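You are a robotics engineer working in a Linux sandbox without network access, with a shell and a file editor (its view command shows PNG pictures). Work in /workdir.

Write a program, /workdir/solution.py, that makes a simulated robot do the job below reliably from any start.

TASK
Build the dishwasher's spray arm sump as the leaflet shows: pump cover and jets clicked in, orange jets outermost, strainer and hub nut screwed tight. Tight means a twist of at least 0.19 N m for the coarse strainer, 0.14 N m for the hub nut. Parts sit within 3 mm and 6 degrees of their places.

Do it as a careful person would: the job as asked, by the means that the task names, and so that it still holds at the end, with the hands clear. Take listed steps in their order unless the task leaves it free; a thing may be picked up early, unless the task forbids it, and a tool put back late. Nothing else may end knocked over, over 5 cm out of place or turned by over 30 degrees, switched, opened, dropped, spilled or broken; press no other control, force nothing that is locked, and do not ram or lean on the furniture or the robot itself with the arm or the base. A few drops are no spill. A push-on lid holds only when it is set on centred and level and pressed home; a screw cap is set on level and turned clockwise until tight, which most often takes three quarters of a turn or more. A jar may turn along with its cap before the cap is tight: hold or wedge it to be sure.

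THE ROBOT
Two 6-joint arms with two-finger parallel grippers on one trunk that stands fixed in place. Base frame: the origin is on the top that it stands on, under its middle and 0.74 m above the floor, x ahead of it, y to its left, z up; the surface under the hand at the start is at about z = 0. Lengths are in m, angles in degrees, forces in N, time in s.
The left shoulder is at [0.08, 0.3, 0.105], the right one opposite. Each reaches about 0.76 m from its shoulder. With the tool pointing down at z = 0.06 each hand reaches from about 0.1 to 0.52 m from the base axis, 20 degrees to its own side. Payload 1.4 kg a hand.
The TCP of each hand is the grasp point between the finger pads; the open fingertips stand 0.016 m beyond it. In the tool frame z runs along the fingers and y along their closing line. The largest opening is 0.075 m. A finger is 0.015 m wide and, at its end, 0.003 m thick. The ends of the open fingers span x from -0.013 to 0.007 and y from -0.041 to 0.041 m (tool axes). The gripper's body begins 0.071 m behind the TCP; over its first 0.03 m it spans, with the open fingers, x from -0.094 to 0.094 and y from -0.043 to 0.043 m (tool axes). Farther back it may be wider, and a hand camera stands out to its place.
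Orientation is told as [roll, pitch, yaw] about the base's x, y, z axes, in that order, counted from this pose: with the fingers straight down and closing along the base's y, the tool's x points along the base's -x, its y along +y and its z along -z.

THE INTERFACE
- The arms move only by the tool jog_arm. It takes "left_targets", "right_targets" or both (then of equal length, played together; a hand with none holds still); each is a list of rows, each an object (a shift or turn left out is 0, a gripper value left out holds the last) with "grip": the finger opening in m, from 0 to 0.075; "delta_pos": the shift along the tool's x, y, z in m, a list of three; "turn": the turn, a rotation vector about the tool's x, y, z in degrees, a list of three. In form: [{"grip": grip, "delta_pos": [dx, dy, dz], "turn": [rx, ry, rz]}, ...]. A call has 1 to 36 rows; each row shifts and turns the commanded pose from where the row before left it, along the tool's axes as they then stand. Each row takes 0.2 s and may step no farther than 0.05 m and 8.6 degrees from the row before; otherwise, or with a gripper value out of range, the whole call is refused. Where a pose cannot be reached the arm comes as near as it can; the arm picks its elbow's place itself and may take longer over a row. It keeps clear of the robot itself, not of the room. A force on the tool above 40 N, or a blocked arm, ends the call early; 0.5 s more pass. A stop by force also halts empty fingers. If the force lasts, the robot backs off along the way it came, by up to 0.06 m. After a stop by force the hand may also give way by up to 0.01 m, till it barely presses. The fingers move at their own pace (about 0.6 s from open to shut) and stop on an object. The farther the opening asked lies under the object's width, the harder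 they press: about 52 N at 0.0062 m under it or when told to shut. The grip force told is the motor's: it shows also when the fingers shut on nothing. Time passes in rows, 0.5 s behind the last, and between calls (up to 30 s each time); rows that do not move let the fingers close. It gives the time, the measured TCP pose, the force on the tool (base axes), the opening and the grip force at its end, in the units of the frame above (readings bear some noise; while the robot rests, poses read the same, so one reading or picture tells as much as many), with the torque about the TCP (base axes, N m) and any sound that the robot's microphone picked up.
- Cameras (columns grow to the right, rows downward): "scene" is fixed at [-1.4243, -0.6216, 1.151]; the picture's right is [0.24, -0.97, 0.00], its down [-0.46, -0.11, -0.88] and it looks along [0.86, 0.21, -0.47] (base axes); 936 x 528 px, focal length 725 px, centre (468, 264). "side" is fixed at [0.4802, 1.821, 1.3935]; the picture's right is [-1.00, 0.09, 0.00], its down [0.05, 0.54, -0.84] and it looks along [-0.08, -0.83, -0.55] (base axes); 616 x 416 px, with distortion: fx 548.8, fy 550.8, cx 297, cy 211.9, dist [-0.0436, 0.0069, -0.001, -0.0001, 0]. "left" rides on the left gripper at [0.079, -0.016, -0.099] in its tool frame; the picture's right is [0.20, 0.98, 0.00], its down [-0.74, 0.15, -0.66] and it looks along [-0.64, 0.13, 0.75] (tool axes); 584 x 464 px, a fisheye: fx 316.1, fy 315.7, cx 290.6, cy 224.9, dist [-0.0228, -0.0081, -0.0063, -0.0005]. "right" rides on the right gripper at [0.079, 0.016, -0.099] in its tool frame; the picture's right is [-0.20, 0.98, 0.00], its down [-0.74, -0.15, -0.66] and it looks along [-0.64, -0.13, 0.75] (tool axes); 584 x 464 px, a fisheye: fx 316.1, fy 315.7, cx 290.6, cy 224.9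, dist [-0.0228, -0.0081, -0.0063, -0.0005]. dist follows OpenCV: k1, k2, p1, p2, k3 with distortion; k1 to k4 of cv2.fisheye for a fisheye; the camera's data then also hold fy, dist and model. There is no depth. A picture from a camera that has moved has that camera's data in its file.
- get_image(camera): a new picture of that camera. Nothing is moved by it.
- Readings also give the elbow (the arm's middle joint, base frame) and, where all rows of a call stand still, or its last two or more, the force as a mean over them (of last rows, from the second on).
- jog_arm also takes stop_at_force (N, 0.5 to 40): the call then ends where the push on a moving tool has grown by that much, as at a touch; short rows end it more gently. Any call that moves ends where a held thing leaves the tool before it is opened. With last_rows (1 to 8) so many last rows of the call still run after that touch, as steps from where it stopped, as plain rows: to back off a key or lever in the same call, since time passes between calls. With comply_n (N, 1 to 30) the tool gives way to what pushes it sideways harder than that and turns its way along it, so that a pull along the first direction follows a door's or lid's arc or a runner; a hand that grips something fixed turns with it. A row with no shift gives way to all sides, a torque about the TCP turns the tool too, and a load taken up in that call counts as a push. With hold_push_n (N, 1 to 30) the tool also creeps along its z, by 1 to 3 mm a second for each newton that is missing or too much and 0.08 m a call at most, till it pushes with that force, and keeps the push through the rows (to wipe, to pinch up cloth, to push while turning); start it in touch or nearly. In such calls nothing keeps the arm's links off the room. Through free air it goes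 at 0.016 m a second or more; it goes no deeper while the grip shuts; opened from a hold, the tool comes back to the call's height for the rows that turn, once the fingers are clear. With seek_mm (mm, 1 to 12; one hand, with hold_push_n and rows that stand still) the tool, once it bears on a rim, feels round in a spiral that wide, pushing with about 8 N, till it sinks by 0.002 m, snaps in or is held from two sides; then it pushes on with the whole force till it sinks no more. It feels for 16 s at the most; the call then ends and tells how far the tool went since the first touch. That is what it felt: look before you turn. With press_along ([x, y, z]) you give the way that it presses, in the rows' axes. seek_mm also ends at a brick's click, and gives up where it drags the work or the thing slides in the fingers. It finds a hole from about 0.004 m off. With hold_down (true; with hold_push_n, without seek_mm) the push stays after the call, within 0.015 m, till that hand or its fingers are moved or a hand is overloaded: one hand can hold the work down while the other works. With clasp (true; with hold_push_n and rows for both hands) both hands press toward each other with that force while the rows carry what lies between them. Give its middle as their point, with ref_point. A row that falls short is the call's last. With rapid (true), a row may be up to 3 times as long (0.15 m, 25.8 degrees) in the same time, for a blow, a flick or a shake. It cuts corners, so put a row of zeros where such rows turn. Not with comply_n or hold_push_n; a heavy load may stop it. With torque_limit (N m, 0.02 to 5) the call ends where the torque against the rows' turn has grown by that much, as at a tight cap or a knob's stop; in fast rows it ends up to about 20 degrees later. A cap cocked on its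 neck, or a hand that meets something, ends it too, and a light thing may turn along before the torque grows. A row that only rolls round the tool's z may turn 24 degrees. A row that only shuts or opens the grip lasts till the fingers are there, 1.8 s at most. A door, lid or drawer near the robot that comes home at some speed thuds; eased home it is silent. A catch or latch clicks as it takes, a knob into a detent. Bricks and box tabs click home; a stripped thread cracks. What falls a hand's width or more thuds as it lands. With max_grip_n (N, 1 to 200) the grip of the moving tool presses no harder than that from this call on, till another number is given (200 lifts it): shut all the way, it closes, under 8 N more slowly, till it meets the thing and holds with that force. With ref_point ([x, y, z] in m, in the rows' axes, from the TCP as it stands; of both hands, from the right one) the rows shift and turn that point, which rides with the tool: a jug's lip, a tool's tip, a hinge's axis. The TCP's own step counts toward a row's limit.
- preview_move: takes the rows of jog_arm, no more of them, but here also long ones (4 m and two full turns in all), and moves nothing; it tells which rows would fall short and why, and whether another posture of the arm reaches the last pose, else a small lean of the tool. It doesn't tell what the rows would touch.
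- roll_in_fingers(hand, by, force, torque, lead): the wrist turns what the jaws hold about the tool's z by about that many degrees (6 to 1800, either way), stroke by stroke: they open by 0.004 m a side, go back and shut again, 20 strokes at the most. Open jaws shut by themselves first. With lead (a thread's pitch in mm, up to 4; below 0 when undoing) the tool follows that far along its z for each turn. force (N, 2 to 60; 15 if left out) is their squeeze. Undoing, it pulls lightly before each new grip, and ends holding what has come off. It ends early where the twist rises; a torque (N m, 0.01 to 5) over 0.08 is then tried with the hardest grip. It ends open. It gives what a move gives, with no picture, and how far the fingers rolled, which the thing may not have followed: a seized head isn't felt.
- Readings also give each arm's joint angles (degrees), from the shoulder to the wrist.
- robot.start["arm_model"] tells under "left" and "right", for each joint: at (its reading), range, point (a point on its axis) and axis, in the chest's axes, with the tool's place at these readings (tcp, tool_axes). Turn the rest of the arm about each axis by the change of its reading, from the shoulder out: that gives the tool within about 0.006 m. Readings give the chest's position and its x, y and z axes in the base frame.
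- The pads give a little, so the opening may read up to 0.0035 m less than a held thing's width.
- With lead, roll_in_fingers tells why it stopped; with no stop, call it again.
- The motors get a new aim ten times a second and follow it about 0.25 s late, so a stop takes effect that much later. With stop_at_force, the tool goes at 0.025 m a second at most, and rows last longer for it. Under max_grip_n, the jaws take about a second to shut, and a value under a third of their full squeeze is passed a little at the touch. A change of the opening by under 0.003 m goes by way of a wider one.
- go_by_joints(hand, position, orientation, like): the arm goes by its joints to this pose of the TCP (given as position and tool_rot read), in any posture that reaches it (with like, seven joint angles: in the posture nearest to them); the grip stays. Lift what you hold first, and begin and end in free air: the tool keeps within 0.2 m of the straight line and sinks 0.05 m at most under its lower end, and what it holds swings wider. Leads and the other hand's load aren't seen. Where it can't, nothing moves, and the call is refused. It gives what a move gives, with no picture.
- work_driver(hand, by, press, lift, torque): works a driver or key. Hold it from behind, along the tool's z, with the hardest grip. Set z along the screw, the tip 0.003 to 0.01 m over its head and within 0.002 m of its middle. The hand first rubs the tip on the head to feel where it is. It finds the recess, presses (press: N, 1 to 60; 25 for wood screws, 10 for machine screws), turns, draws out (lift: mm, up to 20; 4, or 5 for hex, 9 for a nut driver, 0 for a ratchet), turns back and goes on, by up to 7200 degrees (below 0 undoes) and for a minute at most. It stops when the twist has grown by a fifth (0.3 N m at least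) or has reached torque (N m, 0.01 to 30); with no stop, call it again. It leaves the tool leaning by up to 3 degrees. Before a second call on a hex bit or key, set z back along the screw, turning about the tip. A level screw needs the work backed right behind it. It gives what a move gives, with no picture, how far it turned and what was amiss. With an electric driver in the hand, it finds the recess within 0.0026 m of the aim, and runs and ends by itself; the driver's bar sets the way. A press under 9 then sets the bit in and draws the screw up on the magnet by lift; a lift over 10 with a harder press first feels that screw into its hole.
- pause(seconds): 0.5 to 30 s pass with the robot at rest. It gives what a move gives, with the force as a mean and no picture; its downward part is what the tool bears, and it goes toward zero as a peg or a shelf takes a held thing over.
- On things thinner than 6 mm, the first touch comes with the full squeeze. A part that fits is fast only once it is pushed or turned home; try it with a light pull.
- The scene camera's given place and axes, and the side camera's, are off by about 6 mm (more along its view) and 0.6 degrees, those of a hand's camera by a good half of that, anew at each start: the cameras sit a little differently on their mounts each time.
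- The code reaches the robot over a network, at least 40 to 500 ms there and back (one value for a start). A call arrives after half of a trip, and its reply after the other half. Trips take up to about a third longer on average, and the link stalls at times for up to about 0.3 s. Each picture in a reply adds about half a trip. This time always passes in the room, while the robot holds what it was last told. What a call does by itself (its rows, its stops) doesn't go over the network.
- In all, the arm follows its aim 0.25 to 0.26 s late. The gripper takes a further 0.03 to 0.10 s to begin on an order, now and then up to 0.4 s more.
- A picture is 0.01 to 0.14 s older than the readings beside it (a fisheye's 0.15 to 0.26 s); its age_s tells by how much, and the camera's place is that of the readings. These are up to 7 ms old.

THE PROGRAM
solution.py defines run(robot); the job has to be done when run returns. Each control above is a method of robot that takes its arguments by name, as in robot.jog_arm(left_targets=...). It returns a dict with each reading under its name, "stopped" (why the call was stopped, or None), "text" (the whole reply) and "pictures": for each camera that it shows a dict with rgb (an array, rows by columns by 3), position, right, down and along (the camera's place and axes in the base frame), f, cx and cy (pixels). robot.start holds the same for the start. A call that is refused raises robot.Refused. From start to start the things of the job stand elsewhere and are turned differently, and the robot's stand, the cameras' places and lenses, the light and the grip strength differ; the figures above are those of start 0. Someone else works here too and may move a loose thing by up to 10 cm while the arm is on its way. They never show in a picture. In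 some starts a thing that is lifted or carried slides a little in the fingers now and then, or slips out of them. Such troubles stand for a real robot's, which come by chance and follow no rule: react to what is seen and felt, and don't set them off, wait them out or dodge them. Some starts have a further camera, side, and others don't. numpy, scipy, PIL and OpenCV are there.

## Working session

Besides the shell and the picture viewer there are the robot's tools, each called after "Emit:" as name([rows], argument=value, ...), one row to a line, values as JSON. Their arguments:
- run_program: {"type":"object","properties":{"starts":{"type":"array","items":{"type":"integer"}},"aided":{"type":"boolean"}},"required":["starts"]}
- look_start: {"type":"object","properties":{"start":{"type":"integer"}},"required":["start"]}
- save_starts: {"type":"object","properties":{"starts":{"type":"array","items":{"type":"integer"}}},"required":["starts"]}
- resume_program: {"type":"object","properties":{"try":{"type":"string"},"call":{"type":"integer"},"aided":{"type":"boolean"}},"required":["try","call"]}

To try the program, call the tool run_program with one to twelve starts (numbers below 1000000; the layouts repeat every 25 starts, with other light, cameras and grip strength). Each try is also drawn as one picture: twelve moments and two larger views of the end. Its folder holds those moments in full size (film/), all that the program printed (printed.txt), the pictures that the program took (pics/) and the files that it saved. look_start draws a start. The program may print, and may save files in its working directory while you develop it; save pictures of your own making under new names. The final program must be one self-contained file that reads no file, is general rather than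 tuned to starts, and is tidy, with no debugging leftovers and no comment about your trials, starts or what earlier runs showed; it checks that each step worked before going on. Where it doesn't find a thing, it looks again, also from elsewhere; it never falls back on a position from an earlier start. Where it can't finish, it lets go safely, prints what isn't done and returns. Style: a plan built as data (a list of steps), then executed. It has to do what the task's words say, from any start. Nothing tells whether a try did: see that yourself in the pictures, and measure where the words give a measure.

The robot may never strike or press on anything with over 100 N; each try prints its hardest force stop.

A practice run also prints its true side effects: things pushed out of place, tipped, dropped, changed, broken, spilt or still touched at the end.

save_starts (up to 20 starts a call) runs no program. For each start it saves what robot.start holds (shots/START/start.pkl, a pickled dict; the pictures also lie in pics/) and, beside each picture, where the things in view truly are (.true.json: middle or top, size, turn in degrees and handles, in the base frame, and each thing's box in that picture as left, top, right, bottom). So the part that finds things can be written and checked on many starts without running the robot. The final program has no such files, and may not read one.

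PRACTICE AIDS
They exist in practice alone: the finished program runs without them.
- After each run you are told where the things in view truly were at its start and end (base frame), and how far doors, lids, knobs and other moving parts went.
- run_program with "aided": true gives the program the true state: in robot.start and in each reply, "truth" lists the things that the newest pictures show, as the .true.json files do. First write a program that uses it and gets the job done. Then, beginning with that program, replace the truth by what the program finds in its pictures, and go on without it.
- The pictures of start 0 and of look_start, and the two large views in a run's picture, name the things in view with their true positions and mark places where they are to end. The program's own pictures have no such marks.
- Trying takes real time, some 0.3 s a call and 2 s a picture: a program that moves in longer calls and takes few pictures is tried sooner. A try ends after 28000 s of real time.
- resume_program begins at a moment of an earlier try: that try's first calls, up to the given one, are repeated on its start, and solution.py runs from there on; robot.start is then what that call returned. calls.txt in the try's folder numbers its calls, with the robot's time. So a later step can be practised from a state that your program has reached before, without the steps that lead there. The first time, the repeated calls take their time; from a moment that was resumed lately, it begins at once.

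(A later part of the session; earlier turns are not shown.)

```bash
cd /workdir; ls; ls src dev runs; wc -l src/*.py
```

```text
dev
old
pics
runs
shots
solution.py
src
start0
dev:
__pycache__
arm1.py
ba0.pkl
ba0.py
base.py
cam.py
expl.py
fake.py
fing0.py
fing1.py
fit.py
kin1.py
kin2.py
kin3.py
ld.py
loc5.py
mont.py
parts1.py
py
scr1.py
sump1.py
sv.py
t1.py
t2.py
t3.py
t4.py
vw.py

runs:
003_start1
004_start1
005_start9
006_start2
007_start1
008_start13
008_start18
008_start4
008_start8
009_start26
009_start28
009_start29
009_start31
009_start33
009_start37
009_start38
009_start40
009_start42
009_start43
009_start45
009_start47
010_start25
010_start27
011_start25
011_start30

src:
__pycache__
a_geometry.py
b_shapes.py
c_gripper.py
d_matching.py
devlog.py
e_chain.py
f_arm.py
g_parts.py
h_room.py
i_kinds.py
j_bench.py
k_hand.py
l_job.py
  102 src/a_geometry.py
  158 src/b_shapes.py
   69 src/c_gripper.py
  210 src/d_matching.py
   30 src/devlog.py
   71 src/e_chain.py
  235 src/f_arm.py
  121 src/g_parts.py
   39 src/h_room.py
  113 src/i_kinds.py
   81 src/j_bench.py
  119 src/k_hand.py
  171 src/l_job.py
 1519 total
```

```bash
cd /workdir; cat src/a_geometry.py src/b_shapes.py src/c_gripper.py
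```

```text
"""Builds the dishwasher's spray arm sump as the leaflet shows.

The hand cameras do all the measuring. Each picture is matched with edge models of the sump, its
board and the parts; that tells where the hand truly is, how a part sits in the fingers and how far
it is from its seat. Poses are 4 x 4 matrices, lengths are in m, the models' own sizes in mm.
"""
from collections import namedtuple
from dataclasses import dataclass, field
from functools import lru_cache
from itertools import combinations, product

import cv2
import numpy as np
from scipy.spatial.transform import Rotation

MM = 0.001
X, Y, Z = np.eye(3)


# ---------------------------------------------------------------- geometry

def unit(v):
    v = np.asarray(v, float)
    return v / (np.linalg.norm(v, axis=-1, keepdims=True) + 1e-12)


def spin(rotvec):
    """Rotation matrix of a rotation vector in degrees."""
    return cv2.Rodrigues(np.radians(np.asarray(rotvec, float)))[0]


def spin_of(matrix):
    """Rotation vector in degrees of a rotation matrix."""
    return Rotation.from_matrix(matrix[:3, :3]).as_rotvec(degrees=True)


def about(axis, degrees):
    """Rotation matrices about the x, y or z axis, told as 0, 1 or 2."""
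    angle, first, second = np.radians(degrees), (axis + 1) % 3, (axis + 2) % 3
    matrix = np.zeros(np.shape(angle) + (3, 3))
    matrix[..., axis, axis] = 1
    matrix[..., first, first] = matrix[..., second, second] = np.cos(angle)
    matrix[..., second, first], matrix[..., first, second] = np.sin(angle), -np.sin(angle)
    return matrix


def frame(position=(0, 0, 0), rotation=np.eye(3)):
    batch = np.broadcast_shapes(np.shape(position)[:-1], np.shape(rotation)[:-2])
    pose = np.zeros(batch + (4, 4))
    pose[..., :3, :3], pose[..., :3, 3], pose[..., 3, 3] = rotation, position, 1
    return pose


def inverse(pose):
    return frame(-pose[:3, :3].T @ pose[:3, 3], pose[:3, :3].T)


def carry(pose, points):
    if pose.ndim == 3:
        return np.asarray(points, float) @ pose[:, :3, :3].transpose(0, 2, 1) + pose[:, None, :3, 3]
    return np.asarray(points, float) @ pose[:3, :3].T + pose[:3, 3]


def shifted(pose, by):
    return frame(by) @ pose


def turn_about(pivot, rotvec):
    rotation = spin(rotvec)
    return frame(pivot - rotation @ pivot, rotation)


def angle_between(a, b):
    return np.degrees(np.arccos(np.clip(unit(a) @ unit(b), -1, 1)))


def swing(a, b):
    """The shortest rotation vector that takes direction a to direction b."""
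    return unit(np.cross(a, b)) * angle_between(a, b)


def heading(degrees):
    return about(2, degrees)[..., 0]


def bearing(v):
    return np.degrees(np.arctan2(v[..., 1], v[..., 0]))


def wrap(degrees, period=360):
    return (degrees + period / 2) % period - period / 2


def between(a, b, share):
    """The pose that lies this share of the way from a to b."""
    rotation = spin(share * spin_of(b @ inverse(a))) @ a[:3, :3]
    return frame(a[:3, 3] + share * (b[:3, 3] - a[:3, 3]), rotation)


def gap(a, b):
    """Distance and angle between two poses."""
    return np.linalg.norm(a[:3, 3] - b[:3, 3]), np.linalg.norm(spin_of(b @ inverse(a)))
from a_geometry import *  # DEV


# ---------------------------------------------------------------- edge models

# A paint tells how a surface stands out from what lies behind it, as weights on the logarithms
# of brightness, red over green and green over blue.
LIGHT, DARK = (1, 0, 0), (-1, 0, 0)
WHITE, BLACK, GREY = (0.8, -0.5, -0.5), (-0.8, -0.4, -0.4), (-0.15, -0.8, -0.8)
RED, GREEN, BLUE = (0, 1, -0.2), (0, -0.8, 0.1), (0, -0.5, -0.5)
YELLOW, ORANGE = (0.1, -0.3, 0.8), (0.1, 0.7, 0.7)
EITHER = (0, 0, 0)

Edges = namedtuple("Edges", "point tangent outward paint")


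def join(groups):
    return Edges(*(np.concatenate(column) for column in zip(*groups)))


class Shape:
    """A rigid thing as a camera sees it: sharp edges, round outlines, and solids that hide them."""

    def __init__(self):
        self.sharp = np.zeros((0, 6, 3))
        self.cones, self.tubes, self.boxes = [], [], []

    def add_edge(self, point, tangent, face, other_face, paint, crease):
        """Edge points between two faces. Where both faces show, the crease's paint counts."""
        crease = (np.nan,) * 3 if crease is None else crease
        columns = np.broadcast_arrays(point * MM, tangent, face, other_face, paint, crease)
        self.sharp = np.concatenate([self.sharp, np.stack(columns, axis=1)])

    def circle(self, radius, z, paint, at=(0, 0), faces=((0, 1), (1, 0)), crease=LIGHT):
        """A round edge; its two faces are given by their normals as (radial, upward)."""
        count = int(np.clip(2.6 * radius, 16, 64))
        ring = heading(np.arange(count) * 360 / count)
        normals = [unit(ring * radial + Z * upward) for radial, upward in faces]
        self.add_edge(ring * radius + [*at, z], np.cross(Z, ring), *normals, paint, crease)
        return self

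    def lathe(self, profile, paint, at=(0, 0), bore=0, crease=None):
        """A turned body, by the (radius, z) corners of its outside from the bottom up."""
        corners = np.array([(0, profile[0][1]), *profile, (0, profile[-1][1])], float)
        normals = unit(np.diff(corners, axis=0)[:, ::-1] * [1, -1])
        for (radius, z), below, above in zip(profile, normals, normals[1:]):
            if below[0] * above[1] - below[1] * above[0] > 0.01:
                self.circle(radius, z, paint, at, (above, below), crease)
        for (r0, z0), (r1, z1) in zip(profile, profile[1:]):
            if z1 > z0:
                self.cones.append((np.array([*at, r0, z0, r1, z1]) * MM, paint))
                self.tube(min(r0, r1), z0, z1, at, bore)
        return self

    def hole(self, radius, z, at=(0, 0), paint=LIGHT, crease=LIGHT, up=1):
        return self.circle(radius, z, paint, at, ((0, up), (-1, 0)), crease)

    def line(self, start, end, face, other_face, paint, crease=None, step=6):
        start, end = np.array(start, float), np.array(end, float)
        count = max(2, int(np.linalg.norm(end - start) / step))
        points = start + np.outer((np.arange(count) + 0.5) / count, end - start)
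        self.add_edge(points, unit(end - start), unit(face), unit(other_face), paint, crease)
        return self

    def prism(self, outline, z0, z1, paint, crease=LIGHT, step=6, foot=True):
        """The top and bottom edges of an upright body with an anticlockwise outline."""
        for a, b in zip(outline, [*outline[1:], outline[0]]):
            side = (b[1] - a[1], a[0] - b[0], 0)
            self.line((*a, z1), (*b, z1), Z, side, paint, crease, step)
            if foot:
                self.line((*a, z0), (*b, z0), side, -Z, paint, None, step)
        return self

    def solid(self, low, high):
        self.boxes.append(np.array([low, high]) * MM)
        return self

    def edges(self, eye):
        """The edges that face an eye in the shape's own frame, hidden or not."""
        point, tangent, face, other, paint, crease = self.sharp.transpose(1, 0, 2)
        sight = unit(eye - point)
        shows, other_shows = (face * sight).sum(1) > 0, (other * sight).sum(1) > 0
        outline = shows != other_shows
        keep = outline | (shows & other_shows & ~np.isnan(crease[:, 0]))
        outward = np.where(outline[:, None], face + other, other - face)
        paint = np.where(outline[:, None], paint, crease)
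        groups = [Edges(point[keep], tangent[keep], outward[keep], paint[keep])]
        for (x, y, r0, z0, r1, z1), cone_paint in self.cones:
            offset, slope = eye - [x, y, z0], (r1 - r0) / (z1 - z0)
            cosine = (r0 + slope * offset[2]) / (np.hypot(*offset[:2]) + 1e-9)
            if abs(cosine) >= 1:
                continue
            count = max(1, int((z1 - z0) / 0.0025))
            height = (np.arange(count)[:, None] + 0.5) / count * (z1 - z0)
            for side in (-1, 1):
                out = heading(bearing(offset) + side * np.degrees(np.arccos(cosine)))
                along = Z + slope * out
                points = [x, y, z0] + r0 * out + height * along
                groups.append(Edges(*np.broadcast_arrays(points, unit(along), out, cone_paint)))
        return join(groups)

    def hides(self, points, eye, margin=-0.0004):
        """Which points have one of the solids, grown by the margin, between them and the eye."""
        sight = eye - points
        sight = np.where(np.abs(sight) < 1e-9, 1e-9, sight)
        hidden = np.zeros(len(points), bool)
        for low, high in self.boxes:
            t0, t1 = (low - margin - points) / sight, (high + margin - points) / sight
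            enter, leave = np.minimum(t0, t1).max(1), np.maximum(t0, t1).min(1)
            hidden |= np.maximum(enter, 0) < np.minimum(leave, 1)
        for x, y, bore, radius, z0, z1 in self.tubes:
            ends = (np.array([[z0 - margin], [z1 + margin]]) - points[:, 2]) / sight[:, 2]
            enter, leave = np.maximum(ends.min(0), 0), np.minimum(ends.max(0), 1)
            start, run = points[:, :2] - [x, y], sight[:, :2]
            nearest = np.clip(-(start * run).sum(1) / (run * run).sum(1), enter, leave)
            least, first, last = (np.hypot(*(start + run * t[:, None]).T)
                                  for t in (nearest, enter, leave))
            hidden |= ((enter < leave) & (least < radius + margin)
                       & (np.maximum(first, last) > bore - margin))
        return hidden

    def tube(self, radius, z0, z1, at=(0, 0), bore=0):
        self.tubes.append(np.array([*at, bore, radius, z0, z1]) * MM)
        return self

    def pieces(self):
        """The corners of each solid."""
        ring = heading(np.arange(16) * 22.5)
        return ([np.array(list(product(*box.T))) for box in self.boxes]
                + [np.vstack([ring * radius + [x, y, z] for z in heights])
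                   for x, y, _, radius, *heights in self.tubes])


def rectangle(half_x, half_y, at=(0, 0)):
    return [(at[0] + sx * half_x, at[1] + sy * half_y)
            for sx, sy in ((-1, -1), (1, -1), (1, 1), (-1, 1))]


class Group:
    """Shapes, each at its pose, that are matched as one. Some only hide the others."""

    def __init__(self, members, screens=()):
        self.members, self.all = list(members), [*members, *screens]

    def edges(self, eye):
        groups = []
        for shape, pose in self.members:
            point, tangent, outward, paint = shape.edges(carry(inverse(pose), eye))
            turn = pose[:3, :3].T
            groups.append(Edges(carry(pose, point), tangent @ turn, outward @ turn, paint))
        return join(groups)

    def hides(self, points, eye, margin=-0.0004):
        hidden = np.zeros(len(points), bool)
        for shape, pose in self.all:
            into, left = inverse(pose), ~hidden
            hidden[left] = shape.hides(carry(into, points[left]), carry(into, eye), margin)
        return hidden
from b_shapes import *  # DEV


# ---------------------------------------------------------------- the gripper, in the tool frame

OPEN, TIP = 0.075, 0.016
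FINGER_BACK = [(5.35, 2.8, 16), (5.9, 7.3, -11.4), (6.1, 24.8, -53.5)]
FINGER_FRONT = [(5.35, 0, 16), (5.4, 3.25, -58)]
FINGER_FAR = [(-5.35, 0, 16), (-17.5, 0.1, 3), (-51.9, 2.3, -36)]
FINGER_PIECES = [
    [(5.4, 0, 16), (5.4, 2.8, 16), (-5.4, 0, 16), (-5.4, 2.8, 16), (5.9, 7.3, -11.4),
     (5.4, 1, -11.4), (-17.5, 0, 3), (-30, 1, -11.4), (-30, 7, -11.4)],
    [(5.9, 7.3, -11.4), (5.4, 1, -11.4), (-30, 1, -11.4), (-30, 7, -11.4), (6.1, 25, -53),
     (6, 25.5, -76), (5.4, 3, -76), (-74, 3.5, -60), (-74, 25, -62)],
]
PALM = [(x, y, z) for x in (-90, 9) for y in (-48, 48) for z in (-68, -104)]


def finger_points(points, side, opening):
    return (np.array(points, float) + Y * opening / MM / 2) * [1, side, 1]


def finger_shape(opening):
    shape = Shape()
    for side in (-1, 1):
        back, front, far = (finger_points(points, side, opening)
                            for points in (FINGER_BACK, FINGER_FRONT, FINGER_FAR))
        pad, slope = (0, -side, -0.06), (-1, 0, 0.7)
        for start, end, face, other, step in (
                (back[0], back[1], X, (0, side, 0.15), 2), (back[1], back[2], X, (0, side, 0.46), 2),
                (front[0], front[1], X, pad, 2), (front[0], back[0], X, Z, 1),
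                (front[0], far[0], pad, Z, 1.5), (far[0], far[1], pad, slope, 2),
                (far[1], far[2], pad, slope, 3)):
            shape.line(start, end, face, other, BLACK, None, step)
    return shape


def filled(corners, step):
    """Points, about a step apart, along all lines between the corners of a convex piece."""
    points = np.vstack([np.linspace(a, b, int(np.linalg.norm(b - a) / step) + 2)
                        for a, b in combinations(np.array(corners, float), 2)])
    return points[np.unique(np.rint(points / step), axis=0, return_index=True)[1]]


@lru_cache(None)
def gripper_pieces(opening_mm):
    """Points on the convex pieces of the gripper that its camera sees."""
    pieces = [(finger_points(piece, side, opening_mm * MM), step)
              for side in (-1, 1) for piece, step in zip(FINGER_PIECES, (4, 14))] + [(PALM, 20)]
    return [np.vstack([corners, filled(corners, step)]) * MM for corners, step in pieces]


@lru_cache(None)
def hand_points(side, opening_mm):
    """Points all over a hand, with its wrist, its camera and the camera's bar."""
    camera = np.array([87, 17 if side == "right" else -17, -109])
    box = camera + 17 * unit(list(product((-1, 0, 1), repeat=3)))
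    bar = np.linspace((-44, 0, -102), camera + 7 * Z, 14)
    wrist = [heading(angle) * 32 + (-44, 0, z) for angle in range(0, 360, 45) for z in (-125, -160, -195)]
    return np.vstack([*gripper_pieces(opening_mm), np.vstack([box, bar, wrist]) * MM])


def cover_up(view, pieces, margin=2):
    """Takes convex pieces, given as points in the base frame, out of what the view shows."""
    covered = np.zeros(view.free.shape, np.uint8)
    for points in pieces:
        hull = cv2.convexHull(np.rint(view.project(points)).astype(np.int32))
        cv2.fillConvexPoly(covered, hull, 1)
    view.free &= cv2.dilate(covered, np.ones((2 * margin + 1,) * 2, np.uint8)) == 0
```

```bash
cd /workdir; cat src/d_matching.py src/e_chain.py src/h_room.py
```

```text
from b_shapes import *  # DEV


# ---------------------------------------------------------------- pictures

class Lens:
    """The fisheye of a hand camera."""

    def __init__(self, picture):
        self.focal = np.array([picture["f"], picture.get("fy", picture["f"])])
        self.centre = np.array([picture["cx"], picture["cy"]])
        self.terms = np.append(np.array(picture.get("dist", [0] * 4))[3::-1], 1)

    def project(self, points):
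        off_axis = np.hypot(points[..., 0], points[..., 1]) + 1e-12
        angle = np.arctan2(off_axis, points[..., 2])
        bent = np.minimum(angle, 1.3)
        radius = angle * np.polyval(self.terms, bent * bent)
        return self.centre + self.focal * points[..., :2] * (radius / off_axis)[..., None]

    def rays(self, pixels):
        flat = (np.asarray(pixels, float) - self.centre) / self.focal
        radius = angle = np.hypot(flat[..., 0], flat[..., 1]) + 1e-12
        for _ in range(8):
            angle = radius / np.polyval(self.terms, angle * angle)
        sideways = flat * (np.sin(angle) / radius)[..., None]
        return np.concatenate([sideways, np.cos(angle)[..., None]], axis=-1)


def camera_pose(picture):
    axes = np.array([picture["right"], picture["down"], picture["along"]], float).T
    return frame(picture["position"], Rotation.from_matrix(axes).as_matrix())


def sample(image, pixels):
    return cv2.remap(image, pixels.astype(np.float32), None, cv2.INTER_LINEAR,
                     borderMode=cv2.BORDER_REPLICATE)


class View:
    """A picture, the pose of its camera, and the mask of the pixels that show the room."""

    def __init__(self, picture):
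        self.lens, self.pose = Lens(picture), camera_pose(picture)
        self.rgb = np.asarray(picture["rgb"])
        self.colour = cv2.GaussianBlur(self.rgb.astype(np.float32), (0, 0), 0.7)
        red, green, blue = np.log(self.colour + 10).transpose(2, 0, 1)
        self.tone = np.dstack([(red + green + blue) / 3, red - green, green - blue])
        rows, columns = np.indices(red.shape)
        off_centre = np.hypot(columns - self.lens.centre[0], rows - self.lens.centre[1])
        self.free = off_centre < self.lens.focal[0] * 0.96
        self.free[:3] = self.free[-3:] = self.free[:, :3] = self.free[:, -3:] = False

    @property
    def eye(self):
        return self.pose[:3, 3]

    def project(self, points):
        return self.lens.project(carry(inverse(self.pose), points))

    def rays(self, pixels):
        return self.lens.rays(pixels) @ self.pose[:3, :3].T

    def at_height(self, pixels, z):
        rays = self.rays(pixels)
        return self.eye + rays * ((z - self.eye[2]) / np.minimum(rays[..., 2:], -0.02))

    def shows(self, pixels):
        limits = np.array(self.free.shape[::-1]) - 1
        columns, rows = np.moveaxis(np.clip(np.rint(pixels), 0, limits).astype(int), -1, 0)
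        return self.free[rows, columns]

    def visible(self, shape, pose, others=()):
        """The shape's edges that this view shows, in the shape's frame."""
        eye = carry(inverse(pose), self.eye)
        edges = shape.edges(eye)
        points = carry(pose, edges.point)
        keep = self.shows(self.project(points))
        keep[keep] = ~shape.hides(edges.point[keep], eye)
        for other, other_pose in others:
            into = inverse(other_pose)
            keep[keep] = ~other.hides(carry(into, points[keep]), carry(into, self.eye), 0.0003)
        return Edges(*(column[keep] for column in edges))

    def trace(self, edges, pose):
        """Pixels of the edges and their outward normals in the picture."""
        pixels, ahead, outside = self.project(carry(pose, [
            edges.point, edges.point + 1e-4 * edges.tangent, edges.point + 1e-4 * edges.outward]))
        normals = unit((ahead - pixels)[:, ::-1] * [1, -1])
        return pixels, normals * np.sign(((outside - pixels) * normals).sum(1, keepdims=True))

    def find(self, pixels, normals, paint, reach):
        """For each edge point, how far out along its normal the edge shows, and how clearly."""
        steps = np.arange(-np.ceil(2 * reach) - 5, np.ceil(2 * reach) + 6) / 2
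        track = pixels[:, None] + steps[:, None] * normals[:, None]
        aside = normals[:, None, ::-1] * [1, -1]
        tone, colour = (sum(sample(image, track + k * aside) for k in (-1, 0, 1)) / 3
                        for image in (self.tone, self.colour))
        drop = contrast(tone[:, :-4] - tone[:, 4:], paint[:, None])
        peak = np.zeros(drop.shape, bool)
        peak[:, 1:-1] = (drop[:, 1:-1] >= drop[:, :-2]) & (drop[:, 1:-1] > drop[:, 2:])
        clarity = np.where(peak & (drop > 0.035), drop / (np.abs(drop) + 0.12), 0)
        best = (clarity * np.exp(-(steps[2:-2] / reach) ** 2)).argmax(1)
        index = np.arange(len(best))
        change = colour[:, :-4] - colour[:, 4:]
        slope = (change * unit(change[index, best])[:, None]).sum(2)
        near = np.clip(best[:, None] + np.arange(-2, 3), 1, slope.shape[1] - 2)
        top = near[index, slope[index[:, None], near].argmax(1)]
        before, middle, after = (slope[index, top + k] for k in (-1, 0, 1))
        fraction = np.clip((after - before) / np.maximum(4 * middle - 2 * (before + after), 1e-6),
                           -0.5, 0.5)
        return steps[top + 2] + fraction / 2, clarity[index, best]


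def contrast(change, paint):
    """How much a change of tone looks like stepping from the paint off its edge."""
    return np.where(paint.any(-1), (change * paint).sum(-1), 0.8 * np.abs(change).max(-1))


# ---------------------------------------------------------------- matching models with pictures

Match = namedtuple("Match", "pose support count spread")


def freedom(pivot, shift, turn, axes=np.eye(3)):
    """The ways in which a pose may be off, as twists of one standard deviation each."""
    shifts = np.broadcast_to(shift, 3)[:, None] * axes.T
    turns = np.radians(np.broadcast_to(turn, 3))[:, None] * axes.T
    return np.block([[shifts, np.zeros((3, 3))], [np.cross(pivot, turns), turns]])


def screw(twist):
    """The motion that a twist (shift at the origin, turn in radians) makes."""
    angle = np.linalg.norm(twist[3:]) + 1e-9
    cross = np.cross(np.eye(3), twist[3:] / angle)
    bend = (np.eye(3) + (1 - np.cos(angle)) / angle * cross
            + (1 - np.sin(angle) / angle) * cross @ cross)
    return frame(bend @ twist[:3], spin(np.degrees(twist[3:])))


def pixel_motion(view, points, ways):
    """How the pixels of these points move with each of the twists."""
    motion = ways[:, None, :3] + np.cross(ways[:, None, 3:], points)
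    return (view.project(points + 0.01 * motion) - view.project(points)) / 0.01


def refine(views, shape, pose, ways, others=(), reaches=(6, 4, 3, 2, 1.5, 1.5), start=None):
    """Draws a shape onto the edges that the views show, within the given ways."""
    amounts = np.zeros(len(ways)) if start is None else start.copy()
    found = total = 0
    for reach in reaches:
        now = screw(amounts @ ways) @ pose
        slopes, offsets, clarities = [np.zeros((0, len(ways)))], [[]], [[]]
        for view in views:
            edges = view.visible(shape, now, others)
            if len(edges.point):
                pixels, normals = view.trace(edges, now)
                offset, clarity = view.find(pixels, normals, edges.paint, reach)
                motion = pixel_motion(view, carry(now, edges.point), ways)
                slopes.append((motion * normals).sum(2).T)
                offsets.append(offset)
                clarities.append(clarity)
        slope, offset, clarity = map(np.concatenate, (slopes, offsets, clarities))
        step, left = np.zeros(len(ways)), offset
        for _ in range(4):
            weight = clarity / (1 + (left / (0.45 * reach)) ** 2) ** 2 / (0.6 * reach) ** 2
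            stiffness = slope.T @ (slope * weight[:, None]) + np.eye(len(ways))
            step = np.linalg.solve(stiffness, slope.T @ (weight * offset) - amounts)
            left = offset - slope @ step
        amounts += step
        found, total = (np.minimum(2 * clarity, 1) * np.exp(-left ** 2 / 2)).sum(), len(left)
    spread = np.linalg.cholesky(np.linalg.inv(stiffness)).T @ ways
    return Match(screw(amounts @ ways) @ pose, found / max(total, 1), found, spread)


def search(view, shape, pose, ways, others=(), keep=4):
    """Like refine, but for a first guess that may be many pixels off."""
    edges = view.visible(shape, pose, others)
    if len(edges.point) < 10:
        return Match(pose, 0, 0, ways)
    edges = Edges(*(column[::len(column) // 300 + 1] for column in edges))
    pixels, normals = view.trace(edges, pose)
    motion = pixel_motion(view, carry(pose, edges.point), ways)
    across = (motion * normals).sum(2)
    sizes, axes = np.linalg.eigh(across @ across.T / len(pixels))
    random = np.random.default_rng(0)
    amounts = np.zeros((1, len(ways)))
    for scatter, blur, count, survivors in ((99, 4, 1500, 30), (4, 2.5, 1200, 30), (2, 1.5, 900, 30)):
        widths = np.minimum(1.2, scatter / np.sqrt(np.maximum(sizes, 1e-9)))
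        noise = random.normal(size=(count, len(ways))) * widths @ axes.T
        amounts = np.vstack([amounts, amounts[np.arange(count) % len(amounts)] + noise])
        moved = pixels + np.tensordot(amounts, motion, 1)
        tone = cv2.GaussianBlur(view.tone, (0, 0), blur)
        change = sample(tone, moved - blur * normals) - sample(tone, moved + blur * normals)
        drop = contrast(change, edges.paint) * view.shows(moved)
        score = (drop / (np.abs(drop) + 0.15)).sum(1) - 0.5 * (amounts ** 2).sum(1)
        amounts = distinct(amounts[np.argsort(-score)[:300]], across, blur / 2, survivors)
    matches = [refine([view], shape, pose, ways, others, (4, 3, 2, 1.5, 1.5), start)
               for start in distinct(amounts, across, 3, keep)]
    return max(matches, key=lambda match: match.count)


def distinct(amounts, across, apart, count):
    """The first few guesses that differ from each other by more than so many pixels."""
    looks, chosen = amounts @ across, []
    while len(amounts) and len(chosen) < count:
        chosen.append(amounts[0])
        far = np.sqrt(((looks - looks[0]) ** 2).mean(1)) > apart
        amounts, looks = amounts[far], looks[far]
    return np.array(chosen)
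from d_matching import *  # DEV


# ---------------------------------------------------------------- kinematics

JOINTS = [0, 1, 3, 4, 5, 6]
FINGERS_DOWN = np.diag([-1.0, 1, -1])


def tool_reading(reply, side):
    turn = Rotation.from_euler("xyz", reply[side + "_tool_rot"], degrees=True)
    return frame(reply[side + "_position"], turn.as_matrix() @ FINGERS_DOWN)


class Chain:
    """An arm's six joints in degrees: facing, shoulder, elbow and the wrist's pitch, side, roll."""

    def __init__(self, model, chest):
        points = np.array(model["point"])[JOINTS] + chest
        axes = unit(np.array(model["axis"])[JOINTS])
        tool_axes = Rotation.from_matrix(np.array(model["tool_axes"]).T).as_matrix()
        tool = frame(np.add(model["tcp"], chest), tool_axes)
        points[4] = points[5] + axes[5] * ((points[4] - points[5]) @ axes[5])
        self.base, self.wrist = points[0] * [1, 1, 0], carry(inverse(tool), points[4])
        self.shoulder = np.array([np.hypot(*(points[1] - points[0])[:2]), points[1, 2]])
        self.links = np.linalg.norm(np.diff(points[1:5], axis=0), axis=1)
        self.home = self.solve(tool)
        sense = np.sign((self.posture(self.home)[2] * axes).sum(1))
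        travel = np.array(model["range"])[JOINTS].T - np.array(model["at"])[JOINTS]
        self.low, self.high = np.sort(self.home + sense * travel, axis=0)
        self.low[2] = max(self.low[2], 8)

    def posture(self, joints):
        """The tool's pose, and a point on each joint's axis with its direction."""
        facing, side, roll = joints[..., 0], joints[..., 4], joints[..., 5]
        slopes = np.cumsum(joints[..., 1:4], axis=-1)
        out, across = heading(facing), heading(facing + 90)
        point = self.base + out * self.shoulder[0] + Z * self.shoulder[1]
        points = [self.base + 0 * out, point]
        for length, slope in zip(self.links, np.radians(np.moveaxis(slopes, -1, 0))[..., None]):
            points.append(points[-1] + length * (out * np.sin(slope) + Z * np.cos(slope)))
        pitched = about(2, facing) @ about(1, slopes[..., 2] - 180)
        rotation = pitched @ about(0, side) @ about(2, roll) @ FINGERS_DOWN
        axes = [Z + 0 * out, across, across, across, pitched[..., 0], -rotation[..., 2]]
        pose = frame(points[-1] - rotation @ self.wrist, rotation)
        return pose, np.stack([*points, points[-1]], axis=-2), np.stack(axes, axis=-2)

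    def pose(self, joints):
        return self.posture(joints)[0]

    def solve(self, pose):
        """The joints for a pose, whatever their limits."""
        wrist = pose[..., :3, :3] @ self.wrist + pose[..., :3, 3] - self.base
        facing = bearing(wrist)
        turn = about(2, -facing) @ pose[..., :3, :3] @ FINGERS_DOWN
        pitch = np.arctan2(turn[..., 0, 2], turn[..., 2, 2])
        side = -np.arcsin(np.clip(turn[..., 1, 2], -1, 1))
        roll = np.arctan2(turn[..., 1, 0], turn[..., 1, 1])
        upper, fore, last = self.links
        out = np.hypot(wrist[..., 0], wrist[..., 1]) + last * np.sin(pitch) - self.shoulder[0]
        up = wrist[..., 2] + last * np.cos(pitch) - self.shoulder[1]
        cosine = (out ** 2 + up ** 2 - upper ** 2 - fore ** 2) / (2 * upper * fore)
        bend = np.arccos(np.clip(cosine, -1, 1))
        slope = np.arctan2(out, up) - np.arctan2(fore * np.sin(bend), upper + fore * np.cos(bend))
        rest = np.degrees([slope, bend, pitch + np.pi - slope - bend, side, roll])
        return np.stack([facing, *rest], axis=-1)

    def slack(self, pose):
        """How many degrees the joints for a pose stay within their limits."""
        joints = self.solve(pose)
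        return np.minimum(joints - self.low, self.high - joints).min(-1)
from c_gripper import *  # DEV


# ---------------------------------------------------------------- keeping clear

class Room:
    """A height map of all that stands on the table. What is clear here is clear straight up, too."""

    CORNER, SIZE = np.array([-0.15, -0.85]), (1400, 900)
    MARGINS = np.array([0, 2, 4, 6, 9, 13, 20])

    def __init__(self, solids):
        top = np.zeros(self.SIZE, np.uint8)
        pieces = [carry(pose, piece) for shape, pose in solids for piece in shape.pieces()]
        for piece in sorted(pieces, key=lambda points: points[:, 2].max()):
            hull = cv2.convexHull(np.rint((piece[:, :2] - self.CORNER) / MM).astype(np.int32))
            cv2.fillConvexPoly(top, hull, int(np.clip(round(piece[:, 2].max() / MM), 0, 255)))
        self.levels = []
        for margin in range(self.MARGINS[-1] + 1):
            if margin in self.MARGINS:
                self.levels.append(top.ravel())
            top = cv2.dilate(top, cv2.getStructuringElement(margin % 2, (3, 3)))

    def cells(self, points):
        cell = np.clip(np.rint((points[..., :2] - self.CORNER) / MM), 0, np.flip(self.SIZE) - 1)
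        return (cell[..., 1] * self.SIZE[1] + cell[..., 0]).astype(int)

    def height(self, points):
        return self.levels[0][self.cells(points)] * MM

    def clearance(self, poses, points):
        """For each pose, how many mm its points keep clear sideways, and half of that downward."""
        points = carry(poses, points)
        cells, heights = self.cells(points), np.minimum(points[..., 2] / MM, 254)
        kept, left = np.full(len(poses), -1), np.arange(len(poses))
        for margin, level in zip(self.MARGINS, self.levels):
            left = left[(heights[left] >= level[cells[left]] + margin / 2).all(1)]
            kept[left] = margin
        return kept
```

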